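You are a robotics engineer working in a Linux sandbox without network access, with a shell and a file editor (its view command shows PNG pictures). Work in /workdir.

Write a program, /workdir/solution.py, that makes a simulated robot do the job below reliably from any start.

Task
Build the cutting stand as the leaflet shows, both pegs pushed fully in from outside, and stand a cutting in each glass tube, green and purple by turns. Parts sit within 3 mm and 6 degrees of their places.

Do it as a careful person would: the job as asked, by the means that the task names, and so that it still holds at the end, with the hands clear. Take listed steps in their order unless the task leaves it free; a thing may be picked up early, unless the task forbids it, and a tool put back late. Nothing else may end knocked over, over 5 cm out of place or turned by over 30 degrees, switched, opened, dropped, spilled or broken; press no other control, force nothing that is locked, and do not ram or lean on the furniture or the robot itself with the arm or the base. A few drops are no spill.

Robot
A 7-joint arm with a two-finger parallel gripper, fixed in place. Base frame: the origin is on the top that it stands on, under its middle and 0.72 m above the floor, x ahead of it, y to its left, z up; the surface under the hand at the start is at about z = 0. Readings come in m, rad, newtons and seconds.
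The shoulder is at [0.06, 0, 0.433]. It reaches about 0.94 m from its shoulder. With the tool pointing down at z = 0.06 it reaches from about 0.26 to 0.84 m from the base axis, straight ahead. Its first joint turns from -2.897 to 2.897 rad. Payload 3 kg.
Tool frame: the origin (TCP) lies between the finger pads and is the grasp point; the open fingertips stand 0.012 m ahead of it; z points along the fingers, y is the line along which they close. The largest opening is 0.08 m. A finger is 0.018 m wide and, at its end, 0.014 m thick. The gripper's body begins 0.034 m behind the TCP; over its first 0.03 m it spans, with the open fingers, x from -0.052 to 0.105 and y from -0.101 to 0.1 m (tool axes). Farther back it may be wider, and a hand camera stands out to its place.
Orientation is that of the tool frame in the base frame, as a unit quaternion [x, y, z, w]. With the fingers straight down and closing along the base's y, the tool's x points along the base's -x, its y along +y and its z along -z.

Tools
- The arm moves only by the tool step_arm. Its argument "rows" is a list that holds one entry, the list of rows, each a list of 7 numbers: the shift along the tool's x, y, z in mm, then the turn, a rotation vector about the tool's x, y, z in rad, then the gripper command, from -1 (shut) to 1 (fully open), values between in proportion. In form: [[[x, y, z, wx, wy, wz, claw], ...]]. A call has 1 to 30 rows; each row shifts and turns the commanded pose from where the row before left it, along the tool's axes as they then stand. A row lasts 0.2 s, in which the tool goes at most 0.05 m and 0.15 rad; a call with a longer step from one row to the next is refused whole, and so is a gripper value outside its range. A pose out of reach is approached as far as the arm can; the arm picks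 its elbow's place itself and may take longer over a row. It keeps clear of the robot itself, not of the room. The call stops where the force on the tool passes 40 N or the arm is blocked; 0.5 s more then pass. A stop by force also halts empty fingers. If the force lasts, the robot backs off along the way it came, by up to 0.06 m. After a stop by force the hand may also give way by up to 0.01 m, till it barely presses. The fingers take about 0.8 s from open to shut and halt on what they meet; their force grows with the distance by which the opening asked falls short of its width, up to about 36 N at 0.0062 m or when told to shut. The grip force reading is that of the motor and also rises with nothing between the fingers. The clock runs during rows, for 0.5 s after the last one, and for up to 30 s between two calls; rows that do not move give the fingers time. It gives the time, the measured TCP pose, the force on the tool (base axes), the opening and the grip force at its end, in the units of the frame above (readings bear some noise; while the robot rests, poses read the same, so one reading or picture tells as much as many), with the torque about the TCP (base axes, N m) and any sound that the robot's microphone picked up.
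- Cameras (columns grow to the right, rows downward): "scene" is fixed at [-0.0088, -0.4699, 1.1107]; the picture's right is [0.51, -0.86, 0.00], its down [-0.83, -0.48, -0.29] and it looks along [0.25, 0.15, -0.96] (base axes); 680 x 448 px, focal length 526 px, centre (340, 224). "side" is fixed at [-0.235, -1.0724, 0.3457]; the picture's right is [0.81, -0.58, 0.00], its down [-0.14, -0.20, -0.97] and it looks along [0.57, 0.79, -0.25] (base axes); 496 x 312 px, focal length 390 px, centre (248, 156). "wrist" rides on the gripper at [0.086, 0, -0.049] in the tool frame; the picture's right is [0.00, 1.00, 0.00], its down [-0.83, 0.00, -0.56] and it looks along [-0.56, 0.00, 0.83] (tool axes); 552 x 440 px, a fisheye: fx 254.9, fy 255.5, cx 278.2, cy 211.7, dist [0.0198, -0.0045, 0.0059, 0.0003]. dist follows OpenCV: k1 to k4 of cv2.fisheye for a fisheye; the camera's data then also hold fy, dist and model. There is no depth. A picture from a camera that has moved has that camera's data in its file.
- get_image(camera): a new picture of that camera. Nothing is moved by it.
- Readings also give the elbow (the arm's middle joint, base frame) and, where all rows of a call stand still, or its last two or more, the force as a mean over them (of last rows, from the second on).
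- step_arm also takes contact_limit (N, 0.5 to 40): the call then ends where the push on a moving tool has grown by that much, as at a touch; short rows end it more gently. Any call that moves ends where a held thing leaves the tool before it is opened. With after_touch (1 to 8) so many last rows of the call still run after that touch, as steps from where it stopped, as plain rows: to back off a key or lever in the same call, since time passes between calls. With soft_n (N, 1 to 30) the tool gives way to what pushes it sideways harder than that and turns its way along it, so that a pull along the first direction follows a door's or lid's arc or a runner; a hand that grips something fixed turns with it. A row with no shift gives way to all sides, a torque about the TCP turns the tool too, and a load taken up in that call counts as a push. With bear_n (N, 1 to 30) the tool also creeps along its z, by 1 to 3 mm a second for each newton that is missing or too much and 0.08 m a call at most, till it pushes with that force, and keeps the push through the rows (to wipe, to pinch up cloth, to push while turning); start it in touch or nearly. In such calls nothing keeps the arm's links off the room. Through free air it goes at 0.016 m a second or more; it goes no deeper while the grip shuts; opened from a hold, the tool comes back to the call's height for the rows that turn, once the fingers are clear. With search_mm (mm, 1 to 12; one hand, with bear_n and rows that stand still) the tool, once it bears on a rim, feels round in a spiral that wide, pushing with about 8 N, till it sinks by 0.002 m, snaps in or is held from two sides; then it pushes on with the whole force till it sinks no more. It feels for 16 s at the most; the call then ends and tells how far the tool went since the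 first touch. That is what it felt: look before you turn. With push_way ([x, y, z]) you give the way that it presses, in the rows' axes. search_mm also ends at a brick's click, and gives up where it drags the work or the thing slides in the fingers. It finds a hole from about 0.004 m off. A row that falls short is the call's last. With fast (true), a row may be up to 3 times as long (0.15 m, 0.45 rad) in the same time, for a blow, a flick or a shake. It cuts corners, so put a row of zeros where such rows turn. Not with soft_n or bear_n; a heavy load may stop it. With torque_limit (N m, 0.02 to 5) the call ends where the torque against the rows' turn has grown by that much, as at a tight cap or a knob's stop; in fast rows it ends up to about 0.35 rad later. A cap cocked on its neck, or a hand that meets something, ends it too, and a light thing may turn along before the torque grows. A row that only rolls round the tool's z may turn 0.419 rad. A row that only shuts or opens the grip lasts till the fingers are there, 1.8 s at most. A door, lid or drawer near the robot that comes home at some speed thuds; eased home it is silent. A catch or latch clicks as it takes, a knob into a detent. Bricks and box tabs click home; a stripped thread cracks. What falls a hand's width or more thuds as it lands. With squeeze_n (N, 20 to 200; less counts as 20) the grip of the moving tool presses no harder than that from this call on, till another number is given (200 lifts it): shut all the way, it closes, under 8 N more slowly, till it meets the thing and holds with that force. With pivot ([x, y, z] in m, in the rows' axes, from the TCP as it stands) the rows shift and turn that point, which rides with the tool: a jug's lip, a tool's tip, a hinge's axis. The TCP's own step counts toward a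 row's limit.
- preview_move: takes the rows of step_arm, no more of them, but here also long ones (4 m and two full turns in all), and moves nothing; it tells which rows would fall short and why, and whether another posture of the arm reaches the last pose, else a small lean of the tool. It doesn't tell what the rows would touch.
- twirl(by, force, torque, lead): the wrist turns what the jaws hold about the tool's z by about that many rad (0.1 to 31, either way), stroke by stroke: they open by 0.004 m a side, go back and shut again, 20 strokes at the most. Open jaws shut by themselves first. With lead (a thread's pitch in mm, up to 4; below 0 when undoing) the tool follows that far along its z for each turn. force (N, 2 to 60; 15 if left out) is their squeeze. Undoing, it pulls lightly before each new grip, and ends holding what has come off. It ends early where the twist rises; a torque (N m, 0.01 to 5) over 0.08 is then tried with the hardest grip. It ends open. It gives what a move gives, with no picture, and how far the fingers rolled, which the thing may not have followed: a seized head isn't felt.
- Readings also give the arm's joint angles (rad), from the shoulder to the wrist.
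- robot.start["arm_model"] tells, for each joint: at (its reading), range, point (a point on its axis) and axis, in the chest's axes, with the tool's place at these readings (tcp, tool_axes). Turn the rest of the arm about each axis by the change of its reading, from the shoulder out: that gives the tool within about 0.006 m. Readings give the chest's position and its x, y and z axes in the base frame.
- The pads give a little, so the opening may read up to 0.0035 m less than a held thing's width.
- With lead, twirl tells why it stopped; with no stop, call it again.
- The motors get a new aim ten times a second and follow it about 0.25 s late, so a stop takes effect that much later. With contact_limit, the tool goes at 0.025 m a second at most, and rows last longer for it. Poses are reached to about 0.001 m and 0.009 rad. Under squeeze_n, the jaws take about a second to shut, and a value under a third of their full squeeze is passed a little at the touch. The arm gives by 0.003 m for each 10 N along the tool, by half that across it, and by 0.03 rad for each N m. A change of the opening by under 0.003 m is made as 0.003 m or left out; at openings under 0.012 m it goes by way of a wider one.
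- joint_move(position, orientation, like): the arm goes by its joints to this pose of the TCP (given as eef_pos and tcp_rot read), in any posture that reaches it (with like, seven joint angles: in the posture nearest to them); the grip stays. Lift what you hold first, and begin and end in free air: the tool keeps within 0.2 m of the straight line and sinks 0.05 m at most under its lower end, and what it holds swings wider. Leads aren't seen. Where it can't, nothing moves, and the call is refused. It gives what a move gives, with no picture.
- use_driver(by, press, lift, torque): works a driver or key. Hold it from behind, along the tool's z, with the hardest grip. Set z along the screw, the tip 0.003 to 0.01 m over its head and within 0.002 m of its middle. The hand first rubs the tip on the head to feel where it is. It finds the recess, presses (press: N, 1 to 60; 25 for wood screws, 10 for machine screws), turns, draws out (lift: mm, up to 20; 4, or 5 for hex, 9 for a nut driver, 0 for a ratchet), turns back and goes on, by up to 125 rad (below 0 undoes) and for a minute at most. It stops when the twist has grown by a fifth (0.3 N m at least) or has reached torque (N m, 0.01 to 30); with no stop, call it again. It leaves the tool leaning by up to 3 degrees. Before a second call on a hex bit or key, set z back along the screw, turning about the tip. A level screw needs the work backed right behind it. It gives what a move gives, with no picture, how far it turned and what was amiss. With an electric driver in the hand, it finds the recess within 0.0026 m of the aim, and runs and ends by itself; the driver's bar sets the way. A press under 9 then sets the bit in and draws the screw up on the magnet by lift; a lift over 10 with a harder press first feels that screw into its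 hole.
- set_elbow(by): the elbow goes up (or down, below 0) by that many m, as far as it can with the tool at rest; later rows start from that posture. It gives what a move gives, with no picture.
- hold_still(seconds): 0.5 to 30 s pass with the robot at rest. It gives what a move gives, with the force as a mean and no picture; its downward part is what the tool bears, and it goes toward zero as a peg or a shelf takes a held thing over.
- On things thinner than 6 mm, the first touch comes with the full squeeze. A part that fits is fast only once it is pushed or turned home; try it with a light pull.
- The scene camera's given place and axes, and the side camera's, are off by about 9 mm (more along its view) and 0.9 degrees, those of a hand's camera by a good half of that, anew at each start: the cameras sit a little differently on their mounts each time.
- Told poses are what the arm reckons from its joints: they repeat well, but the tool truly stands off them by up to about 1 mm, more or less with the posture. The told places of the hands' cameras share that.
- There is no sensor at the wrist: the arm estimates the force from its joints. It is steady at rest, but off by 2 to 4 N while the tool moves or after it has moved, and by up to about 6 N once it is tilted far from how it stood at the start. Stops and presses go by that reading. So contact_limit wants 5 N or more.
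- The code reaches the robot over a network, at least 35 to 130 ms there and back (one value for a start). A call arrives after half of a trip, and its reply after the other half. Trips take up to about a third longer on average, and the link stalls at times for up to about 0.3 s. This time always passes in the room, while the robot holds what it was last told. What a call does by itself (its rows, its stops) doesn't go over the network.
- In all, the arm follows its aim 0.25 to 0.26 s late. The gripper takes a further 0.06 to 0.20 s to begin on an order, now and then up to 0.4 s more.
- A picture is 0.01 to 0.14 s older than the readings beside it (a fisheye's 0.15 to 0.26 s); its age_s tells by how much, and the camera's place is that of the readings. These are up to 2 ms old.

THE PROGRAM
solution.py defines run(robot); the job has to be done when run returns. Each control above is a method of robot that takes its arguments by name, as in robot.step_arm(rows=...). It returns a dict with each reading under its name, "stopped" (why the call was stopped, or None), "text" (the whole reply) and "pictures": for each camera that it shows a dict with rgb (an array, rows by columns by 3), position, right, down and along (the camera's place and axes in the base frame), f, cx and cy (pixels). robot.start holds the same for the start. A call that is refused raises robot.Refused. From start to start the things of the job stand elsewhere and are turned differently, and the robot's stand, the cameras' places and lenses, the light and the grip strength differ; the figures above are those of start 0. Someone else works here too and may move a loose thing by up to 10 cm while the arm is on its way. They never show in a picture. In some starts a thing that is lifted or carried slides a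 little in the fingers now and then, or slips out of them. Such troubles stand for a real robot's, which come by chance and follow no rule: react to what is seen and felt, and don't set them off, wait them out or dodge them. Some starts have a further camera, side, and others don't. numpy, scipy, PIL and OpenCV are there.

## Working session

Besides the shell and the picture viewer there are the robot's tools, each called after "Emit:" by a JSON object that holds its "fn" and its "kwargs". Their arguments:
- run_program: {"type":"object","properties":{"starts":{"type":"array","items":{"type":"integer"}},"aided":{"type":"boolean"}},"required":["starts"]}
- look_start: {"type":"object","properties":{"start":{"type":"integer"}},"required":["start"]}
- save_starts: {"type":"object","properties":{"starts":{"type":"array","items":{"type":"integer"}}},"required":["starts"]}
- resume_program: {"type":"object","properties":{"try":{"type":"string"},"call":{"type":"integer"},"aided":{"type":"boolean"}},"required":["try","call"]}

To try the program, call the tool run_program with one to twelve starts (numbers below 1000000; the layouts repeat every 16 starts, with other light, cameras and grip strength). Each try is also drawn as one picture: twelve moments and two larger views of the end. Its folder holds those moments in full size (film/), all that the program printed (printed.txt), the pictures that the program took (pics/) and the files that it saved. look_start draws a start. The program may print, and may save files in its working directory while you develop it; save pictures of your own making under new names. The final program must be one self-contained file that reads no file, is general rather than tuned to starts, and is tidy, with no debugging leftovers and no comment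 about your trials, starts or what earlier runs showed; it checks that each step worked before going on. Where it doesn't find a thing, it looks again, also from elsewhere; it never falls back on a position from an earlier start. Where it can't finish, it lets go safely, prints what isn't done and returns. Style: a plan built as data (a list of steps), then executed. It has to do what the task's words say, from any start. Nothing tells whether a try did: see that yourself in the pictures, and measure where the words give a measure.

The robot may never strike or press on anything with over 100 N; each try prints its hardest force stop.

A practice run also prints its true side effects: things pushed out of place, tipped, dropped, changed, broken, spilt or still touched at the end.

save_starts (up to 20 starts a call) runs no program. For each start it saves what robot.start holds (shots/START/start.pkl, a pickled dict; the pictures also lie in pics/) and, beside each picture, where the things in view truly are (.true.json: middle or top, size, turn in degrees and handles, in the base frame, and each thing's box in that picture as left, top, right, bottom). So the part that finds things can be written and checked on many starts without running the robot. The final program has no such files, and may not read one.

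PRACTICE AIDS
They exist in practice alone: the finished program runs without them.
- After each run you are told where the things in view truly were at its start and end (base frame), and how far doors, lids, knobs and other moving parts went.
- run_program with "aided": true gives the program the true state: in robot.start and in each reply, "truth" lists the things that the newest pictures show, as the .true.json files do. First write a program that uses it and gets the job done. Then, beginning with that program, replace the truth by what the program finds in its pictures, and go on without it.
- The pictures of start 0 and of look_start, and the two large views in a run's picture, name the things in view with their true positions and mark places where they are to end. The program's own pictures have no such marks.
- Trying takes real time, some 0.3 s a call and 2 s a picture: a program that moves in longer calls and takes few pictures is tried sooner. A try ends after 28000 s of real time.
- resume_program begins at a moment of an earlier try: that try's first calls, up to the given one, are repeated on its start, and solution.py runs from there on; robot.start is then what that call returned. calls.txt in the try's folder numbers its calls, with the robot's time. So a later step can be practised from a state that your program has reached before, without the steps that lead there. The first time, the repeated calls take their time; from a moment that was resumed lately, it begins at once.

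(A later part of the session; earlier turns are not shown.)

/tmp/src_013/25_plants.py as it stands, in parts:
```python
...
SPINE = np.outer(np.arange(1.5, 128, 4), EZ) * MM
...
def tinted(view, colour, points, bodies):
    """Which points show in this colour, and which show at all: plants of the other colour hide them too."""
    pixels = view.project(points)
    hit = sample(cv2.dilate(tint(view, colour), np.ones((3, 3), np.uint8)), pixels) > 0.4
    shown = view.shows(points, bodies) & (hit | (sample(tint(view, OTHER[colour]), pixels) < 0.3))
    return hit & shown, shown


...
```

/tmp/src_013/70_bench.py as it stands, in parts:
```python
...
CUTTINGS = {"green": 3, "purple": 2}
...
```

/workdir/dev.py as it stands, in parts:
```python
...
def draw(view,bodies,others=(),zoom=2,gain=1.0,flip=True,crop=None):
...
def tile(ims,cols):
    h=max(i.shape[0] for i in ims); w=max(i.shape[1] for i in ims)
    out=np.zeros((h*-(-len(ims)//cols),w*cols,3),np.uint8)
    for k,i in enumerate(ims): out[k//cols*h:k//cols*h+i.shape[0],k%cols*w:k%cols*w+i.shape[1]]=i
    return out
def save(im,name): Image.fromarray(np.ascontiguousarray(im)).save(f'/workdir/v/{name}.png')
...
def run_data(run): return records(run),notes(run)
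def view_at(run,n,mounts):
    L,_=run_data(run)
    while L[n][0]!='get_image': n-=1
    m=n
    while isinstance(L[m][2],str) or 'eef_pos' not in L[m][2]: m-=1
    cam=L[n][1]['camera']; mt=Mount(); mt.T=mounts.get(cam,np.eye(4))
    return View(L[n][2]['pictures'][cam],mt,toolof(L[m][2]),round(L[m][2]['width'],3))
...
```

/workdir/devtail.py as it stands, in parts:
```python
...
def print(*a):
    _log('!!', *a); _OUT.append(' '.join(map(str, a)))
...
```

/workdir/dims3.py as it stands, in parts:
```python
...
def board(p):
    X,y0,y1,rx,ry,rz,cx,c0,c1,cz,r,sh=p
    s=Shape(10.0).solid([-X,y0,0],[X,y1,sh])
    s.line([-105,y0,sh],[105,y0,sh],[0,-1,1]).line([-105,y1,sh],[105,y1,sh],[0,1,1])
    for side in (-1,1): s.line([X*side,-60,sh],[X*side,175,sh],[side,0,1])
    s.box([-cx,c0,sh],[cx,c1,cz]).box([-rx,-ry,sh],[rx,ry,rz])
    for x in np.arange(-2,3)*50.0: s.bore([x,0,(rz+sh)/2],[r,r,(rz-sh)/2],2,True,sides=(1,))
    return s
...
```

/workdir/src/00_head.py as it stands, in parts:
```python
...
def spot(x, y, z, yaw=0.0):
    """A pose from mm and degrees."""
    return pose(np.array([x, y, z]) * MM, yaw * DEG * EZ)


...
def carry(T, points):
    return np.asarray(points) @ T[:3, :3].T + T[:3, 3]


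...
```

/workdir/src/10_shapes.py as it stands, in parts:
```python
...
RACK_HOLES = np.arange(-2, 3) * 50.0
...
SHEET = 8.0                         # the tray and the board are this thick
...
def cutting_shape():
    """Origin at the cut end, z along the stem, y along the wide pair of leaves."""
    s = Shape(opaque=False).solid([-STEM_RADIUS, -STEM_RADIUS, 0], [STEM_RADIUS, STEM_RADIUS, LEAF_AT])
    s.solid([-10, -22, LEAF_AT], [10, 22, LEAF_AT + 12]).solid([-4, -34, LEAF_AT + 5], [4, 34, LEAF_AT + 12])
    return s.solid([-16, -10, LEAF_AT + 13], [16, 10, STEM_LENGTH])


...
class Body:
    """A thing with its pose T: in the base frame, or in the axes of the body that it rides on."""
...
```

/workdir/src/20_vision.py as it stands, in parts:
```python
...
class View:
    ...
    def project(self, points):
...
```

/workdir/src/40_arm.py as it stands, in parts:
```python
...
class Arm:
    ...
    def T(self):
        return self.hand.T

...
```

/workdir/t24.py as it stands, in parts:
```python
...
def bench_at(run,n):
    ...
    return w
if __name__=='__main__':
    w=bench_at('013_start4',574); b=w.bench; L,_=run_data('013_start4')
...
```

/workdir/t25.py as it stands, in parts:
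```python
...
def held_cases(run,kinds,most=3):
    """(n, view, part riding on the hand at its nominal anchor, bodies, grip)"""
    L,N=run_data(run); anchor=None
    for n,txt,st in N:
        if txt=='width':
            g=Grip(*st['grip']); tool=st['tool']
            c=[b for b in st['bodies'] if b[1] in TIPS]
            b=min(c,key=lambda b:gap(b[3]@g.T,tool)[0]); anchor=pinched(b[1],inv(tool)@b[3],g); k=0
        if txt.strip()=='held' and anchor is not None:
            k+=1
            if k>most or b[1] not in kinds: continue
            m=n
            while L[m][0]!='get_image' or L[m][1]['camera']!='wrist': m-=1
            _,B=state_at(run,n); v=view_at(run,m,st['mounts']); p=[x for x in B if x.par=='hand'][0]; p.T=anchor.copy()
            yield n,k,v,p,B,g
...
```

```bash
cd /workdir && cat > t26.py <<'E'
from t24 import *
def survey_of(run):
    L,N=run_data(run); n=[x[0] for x in N if x[0]>0][0]; w=bench_at(run,n); b=w.bench
    st=[x for x in N if x[0]>0][0][2]
    pics=[k for k in range(1,n+1) if L[k][0]=='get_image']
    sc=[k for k in pics if L[k][1]['camera']=='scene'][-1]
    wr=[k for k in pics if k<sc and L[k][1]['camera']=='wrist']
    b.bodies=[x for x in b.bodies if x.kind!='cutting']; b.parts=[x for x in b.parts if x.kind!='cutting']
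    return b,[view_at(run,k,st['mounts']) for k in wr[-5:]]
if __name__=='__main__':
    b,views=survey_of(sys.argv[1]); ims=[]
    for v in views[1:]:
        cs=[Body('c',cutting_shape(),b.board.T@spot(x,115,SHEET),kind='cutting',colour='green') for x in RACK_HOLES]
        c=v.project(carry(b.board.T,[0,.115,.08])).astype(int)
        ims.append(draw(v,cs,[],2,gain=min(2.5,110/np.median(v.rgb)),crop=[max(c[0]-150,0),max(c[1]-110,0),c[0]+150,c[1]+110]))
        for col in CUTTINGS:
            print(col,[('%d/%d'%tuple(np.sum(tinted(v,col,carry(c.T,SPINE[13:]),b.bodies),1))) for c in cs],end=' ')
        print()
    save(tile(ims,2),'ov')
E
python t26.py 017_start14
```

```text
green ['3/19', '19/19', '19/19', '0/0', '0/19'] purple ['0/18', '0/0', '0/0', '19/19', '0/19'] 
green ['3/19', '19/19', '19/19', '0/0', '0/19'] purple ['0/17', '0/0', '0/0', '19/19', '0/19'] 
green ['0/19', '19/19', '19/19', '17/19', '13/17'] purple ['0/19', '0/1', '0/0', '0/6', '3/7'] 
green ['19/19', '19/19', '3/6', '0/0', '0/19'] purple ['0/0', '0/2', '15/19', '19/19', '0/19'] 
```

View /workdir/v/ov.png

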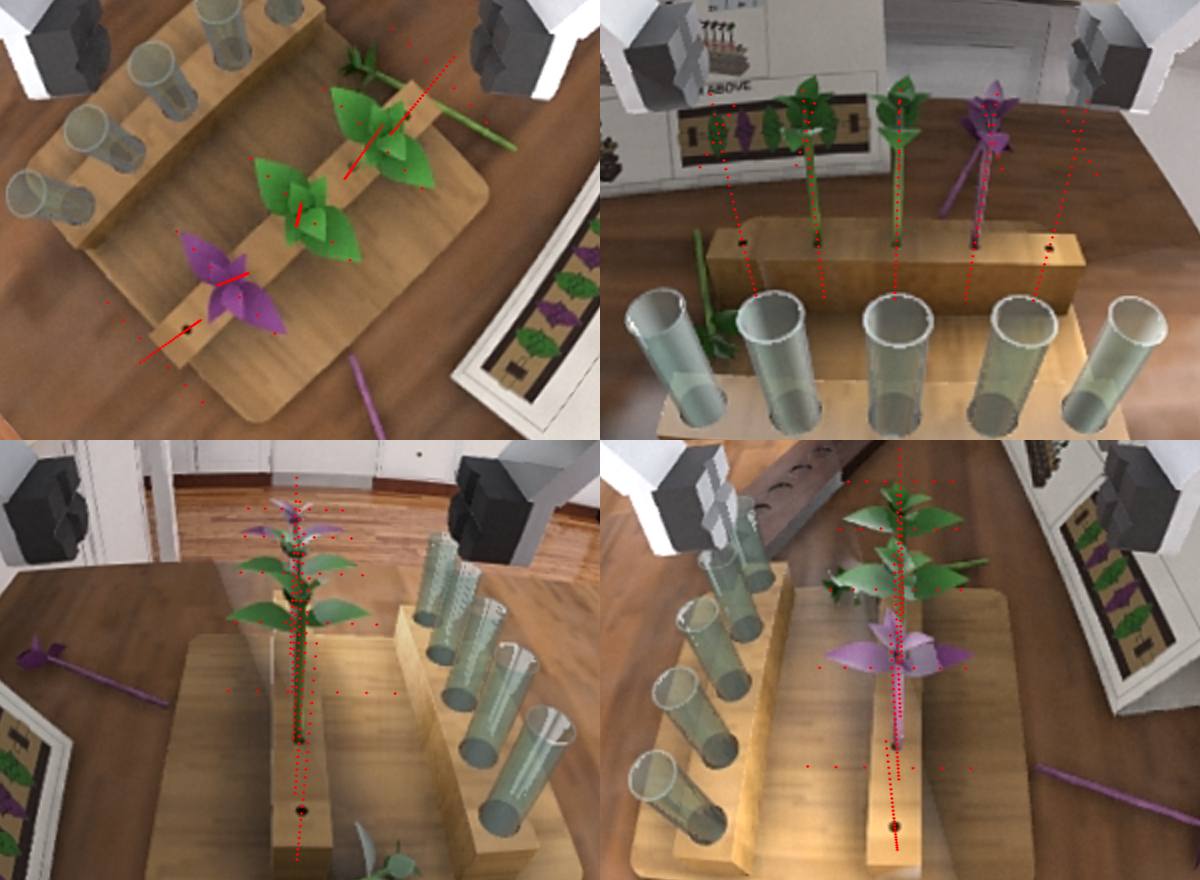

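```bash
cd /workdir && ls && wc -l src/* && cat src/00_head* src/10_shapes*
```

```text
ba0.py
ba1.py
build.sh
cal0.npy
cal7.npy
dev.py
devtail.py
dims.py
dims2.py
dims3.py
ed.py
fit7.pkl
kin.py
lg.sh
lib0.py
mkres.py
ov.py
pics
restore.py
runs
scenecal.pkl
sheet.py
shots
solution.py
src
src_008
start0
t1.py
t10.py
t11.py
t12.py
t13.py
t14.py
t15.py
t16.py
t17.py
t18.py
t19.py
t2.py
t20.py
t21.py
t22.py
t23.py
t24.py
t25.py
t26.py
t3.py
t4.py
t5.py
t6.py
t7.py
t8.py
t9.py
util.py
v
x1.py
x2.py
    99 src/00_head.py
   300 src/10_shapes.py
   301 src/20_vision.py
   140 src/25_plants.py
   257 src/30_reach.py
   105 src/40_arm.py
   117 src/50_grips.py
   155 src/55_plan.py
   278 src/70_bench.py
   237 src/75_work.py
   209 src/80_job.py
    63 src/90_run.py
  2261 total
"""Builds the cutting stand, fills it with glass tubes and stands a cutting in each tube."""
import collections
import contextlib
import copy
import functools
import itertools

import cv2
import numpy as np
from scipy.optimize import least_squares
from scipy.spatial.transform import Rotation

MM = 1e-3
DEG = np.pi / 180
EX, EY, EZ = np.eye(3)


class Trouble(Exception):
    """A step didn't work out; it may be tried again."""


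# ---------------------------------------------------------------- poses (4 x 4, metres)

def unit(v):
    v = np.asarray(v, float)
    return v / np.maximum(np.linalg.norm(v, axis=-1, keepdims=True), 1e-12)


def pose(position=(0, 0, 0), turn=(0, 0, 0)):
    """The pose with this position and this rotation vector; both may be stacks."""
    position, turn = np.broadcast_arrays(np.asarray(position, float), np.asarray(turn, float))
    T = np.zeros(position.shape[:-1] + (4, 4))
    T[..., :3, :3] = Rotation.from_rotvec(turn.reshape(-1, 3).copy()).as_matrix().reshape(turn.shape + (3,))
    T[..., :3, 3] = position
    T[..., 3, 3] = 1
    return T


def turned(yaw):
    return pose(turn=np.multiply.outer(yaw, EZ))


def spot(x, y, z, yaw=0.0):
    """A pose from mm and degrees."""
    return pose(np.array([x, y, z]) * MM, yaw * DEG * EZ)


def frame(position, z, x):
    """The pose whose z axis is z and whose x axis is as near to x as can be."""
    z = unit(z)
    x = unit(x - z * np.dot(x, z))
    T = np.eye(4)
    T[:3] = np.column_stack([x, np.cross(z, x), z, position])
    return T


def inv(T):
    return np.linalg.inv(T)


def moved(T, shift):
    """The pose T, shifted in the base's axes."""
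    T = T.copy()
    T[..., :3, 3] += shift
    return T


def carry(T, points):
    return np.asarray(points) @ T[:3, :3].T + T[:3, 3]


def twist(T):
    """Shift and rotation vector of a pose, as six numbers."""
    return np.concatenate([T[:3, 3], Rotation.from_matrix(T[:3, :3]).as_rotvec()])


def gap(A, B):
    """Distance and angle between two poses."""
    d = twist(inv(A) @ B)
    return np.linalg.norm(d[:3]), np.linalg.norm(d[3:])


def blend(A, B, share):
    d = twist(inv(A) @ B)
    return A @ pose(np.multiply.outer(share, d[:3]), np.multiply.outer(share, d[3:]))


def heading(angle):
    return np.array([np.cos(angle), np.sin(angle), 0.0])


def yaw_of(T):
    return np.arctan2(T[1, 0], T[0, 0])


def steps(reach, step):
    """Offsets from -reach to reach, the small ones first."""
    count = int(round(reach / step))
    return np.array(sorted(np.arange(-count, count + 1) * step, key=abs))


# ---------------------------------------------------------------- shapes of the things

class Shape:
    """Solid blocks, and the edges that show in a picture. Sizes are given in mm."""

    SAMPLES = np.linspace(-0.4, 0.4, 5)

    def __init__(self, piece=7.0, opaque=True):
        self.piece, self.opaque = piece, opaque
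        self.points = np.zeros((0, 5, 3))
        self.outward = np.zeros((0, 3))
        self.blocks, self.bores, self.rods, self.feet = [], [], [], []

    def _add(self, points, outward):
        self.points = np.concatenate([self.points, points * MM])
        self.outward = np.concatenate([self.outward, np.broadcast_to(unit(outward), (len(points), 3))])

    def _shares(self, length, least=1):
        count = max(least, int(round(length / self.piece)))
        return (np.arange(count)[:, None] + 0.5 + self.SAMPLES) / count

    def line(self, a, b, outward):
        a, b = np.array(a, float), np.array(b, float)
        trim = unit(b - a) * min(1.0, 0.1 * np.linalg.norm(b - a))
        a, b = a + trim, b - trim
        self._add(a + self._shares(np.linalg.norm(b - a))[..., None] * (b - a), outward)
        return self

    def ring(self, centre, radius, radial, axial, axis=2):
        """A circle round an axis; its edge faces outward by these shares of the radius and of the axis."""
        angle = 2 * np.pi * self._shares(2 * np.pi * radius, 12)
        spoke = np.roll(np.stack([0 * angle, np.cos(angle), np.sin(angle)], -1), axis, -1)
        self._add(np.array(centre) + radius * spoke, radial * spoke[:, 2] + axial * np.eye(3)[axis])
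        return self

    def oblong(self, centre, half, axis, radial, axial):
        """A rectangle square to an axis."""
        axes = np.eye(3)
        for i, j in itertools.permutations([k for k in range(3) if k != axis]):
            for side in (-1, 1):
                middle = np.array(centre) + side * half[i] * axes[i]
                self.line(middle - half[j] * axes[j], middle + half[j] * axes[j],
                          radial * side * axes[i] + axial * axes[axis])
        return self

    def solid(self, low, high):
        low, high = np.array(low) * MM, np.array(high) * MM
        self.blocks.append(np.concatenate([(low + high) / 2, (high - low) / 2]))
        return self

    def box(self, low, high, foot=True):
        """A block with its edges; foot tells whether the lower ones are among them."""
        low, high = np.array(low, float), np.array(high, float)
        centre, half = (low + high) / 2, (high - low) / 2
        for side in (1, -1) if foot else (1,):
            self.oblong(centre + side * half[2] * EZ, half, 2, 1, side)
        for sx, sy in itertools.product((-1, 1), repeat=2):
            corner = centre + half * [sx, sy, 0]
            self.line(corner - half[2] * EZ, corner + half[2] * EZ, [sx, sy, 0])
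        return self.solid(low, high)

    def bore(self, centre, half, axis, is_round, sides=(-1, 1)):
        """A hole in the last block."""
        centre = np.array(centre, float)
        for side in sides:
            mouth = centre + side * half[axis] * np.eye(3)[axis]
            if is_round:
                self.ring(mouth, half[0], -1, side)
            else:
                self.oblong(mouth, half, axis, -1, side)
        self.bores.append((len(self.blocks) - 1, centre * MM, np.array(half) * MM, is_round))
        return self

    def rod(self, a, b, radius, facing=(0, 0, 0)):
        """A cylinder, or the quarter of one that faces this way, of which the outlines show."""
        a, b = np.array(a, float), np.array(b, float)
        spine = a + self._shares(np.linalg.norm(b - a))[..., None] * (b - a)
        self.rods.append((spine * MM, unit(b - a), radius * MM, unit(facing)))
        return self

    def cushion(self, centre, half, fillet):
        """A block with rounded edges."""
        centre, core = np.array(centre), np.array(half) - fillet
        for axis, *sides in itertools.product(range(3), (-1, 1), (-1, 1)):
            facing, along = np.roll([0, *sides], axis), np.eye(3)[axis]
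            self.rod(centre + core * (facing - along), centre + core * (facing + along), fillet, facing)
        return self.solid(centre - core - 0.7 * fillet, centre + core + 0.7 * fillet)

    def foot(self, radius, fillet):
        """The rounded lower end of a cylinder that stands on the origin."""
        self.feet.append((np.pi * self._shares(np.pi * radius, 8)[..., None], radius * MM, fillet * MM))
        return self

    def radius(self):
        return max(np.linalg.norm(np.abs(block[:3]) + block[3:]) for block in self.blocks)

    def edges(self, eye):
        """Pieces of edge, five points each, and their outward directions, for an eye at this place."""
        points, outward = [self.points], [self.outward]
        for spine, axis, radius, facing in self.rods:
            away = eye - spine[0, 0]
            away = away - axis * (away @ axis)
            share = min(radius / np.linalg.norm(away), 0.99)
            for side in (-1, 1):
                normal = share * unit(away) + side * np.sqrt(1 - share ** 2) * np.cross(axis, unit(away))
                if (normal - 0.68 * facing) @ facing >= 0:
                    points.append(spine + radius * normal)
                    outward.append(np.tile(normal, (len(spine), 1)))
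        for angle, radius, fillet in self.feet:
            side = unit(np.cross(eye, EZ))
            normal = np.cos(angle) * side + np.sin(angle) * np.cross(unit(eye), side)
            points.append((radius - fillet) * unit(normal * [1, 1, 0]) + fillet * (normal + EZ))
            outward.append(normal[:, 2])
        return np.concatenate(points), np.concatenate(outward)

    def hides(self, eye, points):
        """Which points lie behind the blocks for an eye at this place."""
        hidden = np.zeros(len(points), bool)
        ray = points - eye
        ray[np.abs(ray) < 1e-9] = 1e-9
        for index, block in enumerate(self.blocks):
            a, b = (block[:3] - block[3:] - eye) / ray, (block[:3] + block[3:] - eye) / ray
            near, far = np.minimum(a, b).max(1).clip(0), np.maximum(a, b).min(1).clip(None, 1)
            hit = near < far
            if not hit.any():
                continue
            passage = eye + np.stack([near, far])[..., None] * ray
            for owner, centre, half, is_round in self.bores:
                if owner == index:
                    off = np.abs(passage - centre) / (half + 1e-5)
                    inside = off.max(-1) < 1
                    if is_round:
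                        inside &= np.hypot(off[..., 0], off[..., 1]) < 1
                    hit &= ~inside.all(0)
            hidden |= hit
        return hidden


HOLES = np.arange(-2, 3) * 40.0     # mm along the stand
RACK_HOLES = np.arange(-2, 3) * 50.0
END_AT = 118.0
BASE_TOP, CUP_DEPTH = 22.0, 3.0
TENON, LOW_SEAT, TOP_SEAT, END_TOP, PEG_HEIGHT = 18.0, 24.0, 66.0, 101.0, 84.3
RAIL_THICK = 10.0
TUBE_LENGTH, TUBE_RADIUS = 115.0, 12.4
STEM_LENGTH, STEM_RADIUS, LEAF_AT = 157.0, 2.5, 130.0
SHEET = 8.0                         # the tray and the board are this thick


def base_shape():
    """Origin in the middle of the top, x along it."""
    s = Shape().box([-138, -42, -BASE_TOP], [138, 42, 0], foot=False)
    for x in (-END_AT, END_AT):
        s.bore([x, 0, -10], [6.3, 15.5, 10], 2, False, sides=(1,))
    for x in HOLES:
        s.bore([x, 0, -CUP_DEPTH / 2], [13.5, 13.5, CUP_DEPTH / 2], 2, True, sides=(1,))
    return s


def rail_shape(slot):
    """Origin in the middle of the rail, x along it."""
    half = RAIL_THICK / 2
    s = Shape().box([-138, -28, -half], [138, 28, half])
    for x in (-END_AT, END_AT):
        s.bore([x, 0, 0], [6.3, slot / 2, half], 2, False)
    for x in HOLES:
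        s.bore([x, 0, 0], [13, 13, half], 2, True)
    return s


def end_shape():
    """Origin between the shoulders that rest on the base, x through the thickness, z up."""
    s, half = Shape(5.0), 5.9
    profile = [(0, -TENON), (15, -TENON), (15, 0), (26, 0), (26, LOW_SEAT), (20, LOW_SEAT), (20, TOP_SEAT),
               (14, TOP_SEAT), (14, END_TOP - 2.5), (11.6, END_TOP), (0, END_TOP)]
    for side in (-1, 1):
        corners = np.array([(0, side * y, z) for y, z in profile])
        normals = side * np.cross(unit(np.diff(corners, axis=0)), EX)
        for a, b, normal in zip(corners, corners[1:], normals):
            for face in (-1, 1):
                s.line(a + half * face * EX, b + half * face * EX, normal + face * EX)
        for corner, before, after in zip(corners[1:], normals, normals[1:]):
            s.line(corner - half * EX, corner + half * EX, before + after)
    for width, low, high in ((15, -TENON, 0), (26, 0, LOW_SEAT), (20, LOW_SEAT, TOP_SEAT),
                             (11.6, END_TOP - 2.5, END_TOP), (14, TOP_SEAT, END_TOP - 2.5)):
        s.solid([-half, -width, low], [half, width, high])
    return s.bore([0, 0, PEG_HEIGHT], [half, 4.5, 4.4], 0, False)


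def peg_shape():
    """Origin where the shaft leaves the head, x along the shaft."""
    s = Shape(4.0).cushion([-8, 0, 0], [8, 7, 7], 2).rod([1, 0, 0], [20.5, 0, 0], 4.1)
    s.ring([20.5, 0, 0], 4.1, 1, 0, axis=0).ring([24, 0, 0], 2.8, 0.3, 1, axis=0)
    return s.solid([0, -2.8, -2.8], [23.7, 2.8, 2.8])


def tube_shape():
    """Origin in the middle of the bottom, z up."""
    s = Shape(opaque=False).rod([0, 0, 10], [0, 0, TUBE_LENGTH - 5], TUBE_RADIUS).foot(TUBE_RADIUS, 10)
    s.ring([0, 0, TUBE_LENGTH], 13.5, 1, 1).ring([0, 0, TUBE_LENGTH], 12, -1, 1)
    return s.solid([-TUBE_RADIUS, -TUBE_RADIUS, 0], [TUBE_RADIUS, TUBE_RADIUS, TUBE_LENGTH])


def cutting_shape():
    """Origin at the cut end, z along the stem, y along the wide pair of leaves."""
    s = Shape(opaque=False).solid([-STEM_RADIUS, -STEM_RADIUS, 0], [STEM_RADIUS, STEM_RADIUS, LEAF_AT])
    s.solid([-10, -22, LEAF_AT], [10, 22, LEAF_AT + 12]).solid([-4, -34, LEAF_AT + 5], [4, 34, LEAF_AT + 12])
    return s.solid([-16, -10, LEAF_AT + 13], [16, 10, STEM_LENGTH])


def sheet_shape(half, low, high):
    """A flat sheet with rounded corners."""
    s = Shape(10.0).solid([-half, low, 0], [half, high, SHEET])
    for y, side in ((low, -1), (high, 1)):
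        s.line([15 - half, y, SHEET], [half - 15, y, SHEET], [0, side, 1])
        s.line([side * half, low + 15, SHEET], [side * half, high - 15, SHEET], [side, 0, 1])
    return s


def board_shape():
    """Origin on the table under the middle of the tubes' rack, x along it, y towards the cuttings' rack."""
    s = sheet_shape(130, -75, 205).box([-122, 100, SHEET], [122, 130, 58]).box([-122, -20, SHEET], [122, 20, 48])
    for x in RACK_HOLES:
        s.bore([x, 0, 28], [13.4, 13.4, 20], 2, True, sides=(1,))
    return s


def tray_shape():
    """Origin on the table under the lower rail's place, x along the rails, y away from the ends' holder."""
    s = sheet_shape(140, -134.5, 125.5).box([-30, -110, SHEET], [120, -70.5, 26])
    for x in (-62, 62):
        s.solid([x - 4, -35, SHEET], [x + 4, 122, 14.5])
    return s.solid([-127, -81, SHEET], [-55, -73, 10.5])


LEAFLET_LEAN = pose([0, 0, 0.003], -30 * DEG * EX)


def leaflet_shape():
    """Origin in the middle of the lower edge, z up the page, y behind it, where its prop and foot are."""
    s = Shape(14.0).solid([-210, 0, 0], [210, 170, 297]).oblong([0, 0, 148.5], [210, 0, 148.5], 1, 1, -1)
    s.oblong([101.5, 0, 46], [91, 0, 28], 1, 0, -1)
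    for height in (96, 183, 269):
        s.line([-200, 0, height], [200, 0, height], -EY)
    return s


def counter_shape():
    """The kitchen counter with what stands on it, in the board's axes."""
    return Shape(opaque=False).solid([-400, 470, 0], [900, 1200, 195]).solid([-400, 620, 0], [900, 1200, 450])


def mounting_shape():
    """The robot's plate with the pedestal and the pole, and the arm's foot, in the base frame."""
    s = Shape().solid([-198, -131, 68], [147, 217, 100]).solid([-110, -110, 0], [110, 110, 68])
    s.solid([-195, 138, 100], [-131, 202, 1200])
    return s.solid([-102, -96, 100], [90, 96, 190]).solid([-30, -62, 100], [130, 62, 250])


def table_shape():
    return Shape(opaque=False).solid([-2000, -2000, -200], [2000, 2000, 0])


@functools.lru_cache(None)
def hand_shape(opening, camera=True):
    """The fingers, the body with its box, the flange and the camera, in the tool's axes."""
    s, y = Shape(), opening / MM / 2
    for inner, outer, low, high in ((0, 14, -6, 12), (7, 22, -18, -4), (12, 27, -36, -16)):
        s.solid([-9.5, y + inner, low], [9.5, y + outer, high]).solid([-9.5, -y - outer, low], [9.5, -y - inner, high])
    s.solid([-23, -103, -60], [23, 103, -34]).solid([-32, -105, -125], [32, 105, -60])
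    s.solid([-53, -18, -84], [-23, 18, -37]).solid([-75, -75, -152], [45, 45, -108])
    return s.solid([68, -17, -88], [110, 17, -38]).solid([28, -7, -102], [80, 7, -68]) if camera else s


class Body:
    """A thing with its pose T: in the base frame, or in the axes of the body that it rides on."""

    def __init__(self, name, shape, T=None, parent=None, kind=None, colour=None):
        self.name, self.shape, self.kind, self.colour = name, shape, kind or name, colour
        self.T, self.parent = np.eye(4) if T is None else T, parent

    def chain(self):
        """The body itself and all that carry it."""
        return [self] + (self.parent.chain() if self.parent else [])

    def at(self, tool=None):
        """The pose in the base frame; tool, if given, stands for the pose of the hand."""
        if self.name == "hand" and tool is not None:
            return tool
        return self.parent.at(tool) @ self.T if self.parent else self.T

    def ride(self, parent):
        """Stays where it is, but goes with this body from now on."""
        T = self.at()
        self.parent, self.T = parent, inv(parent.at()) @ T if parent else T

    def put(self, T):
        self.T = inv(self.parent.at()) @ T if self.parent else T
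```

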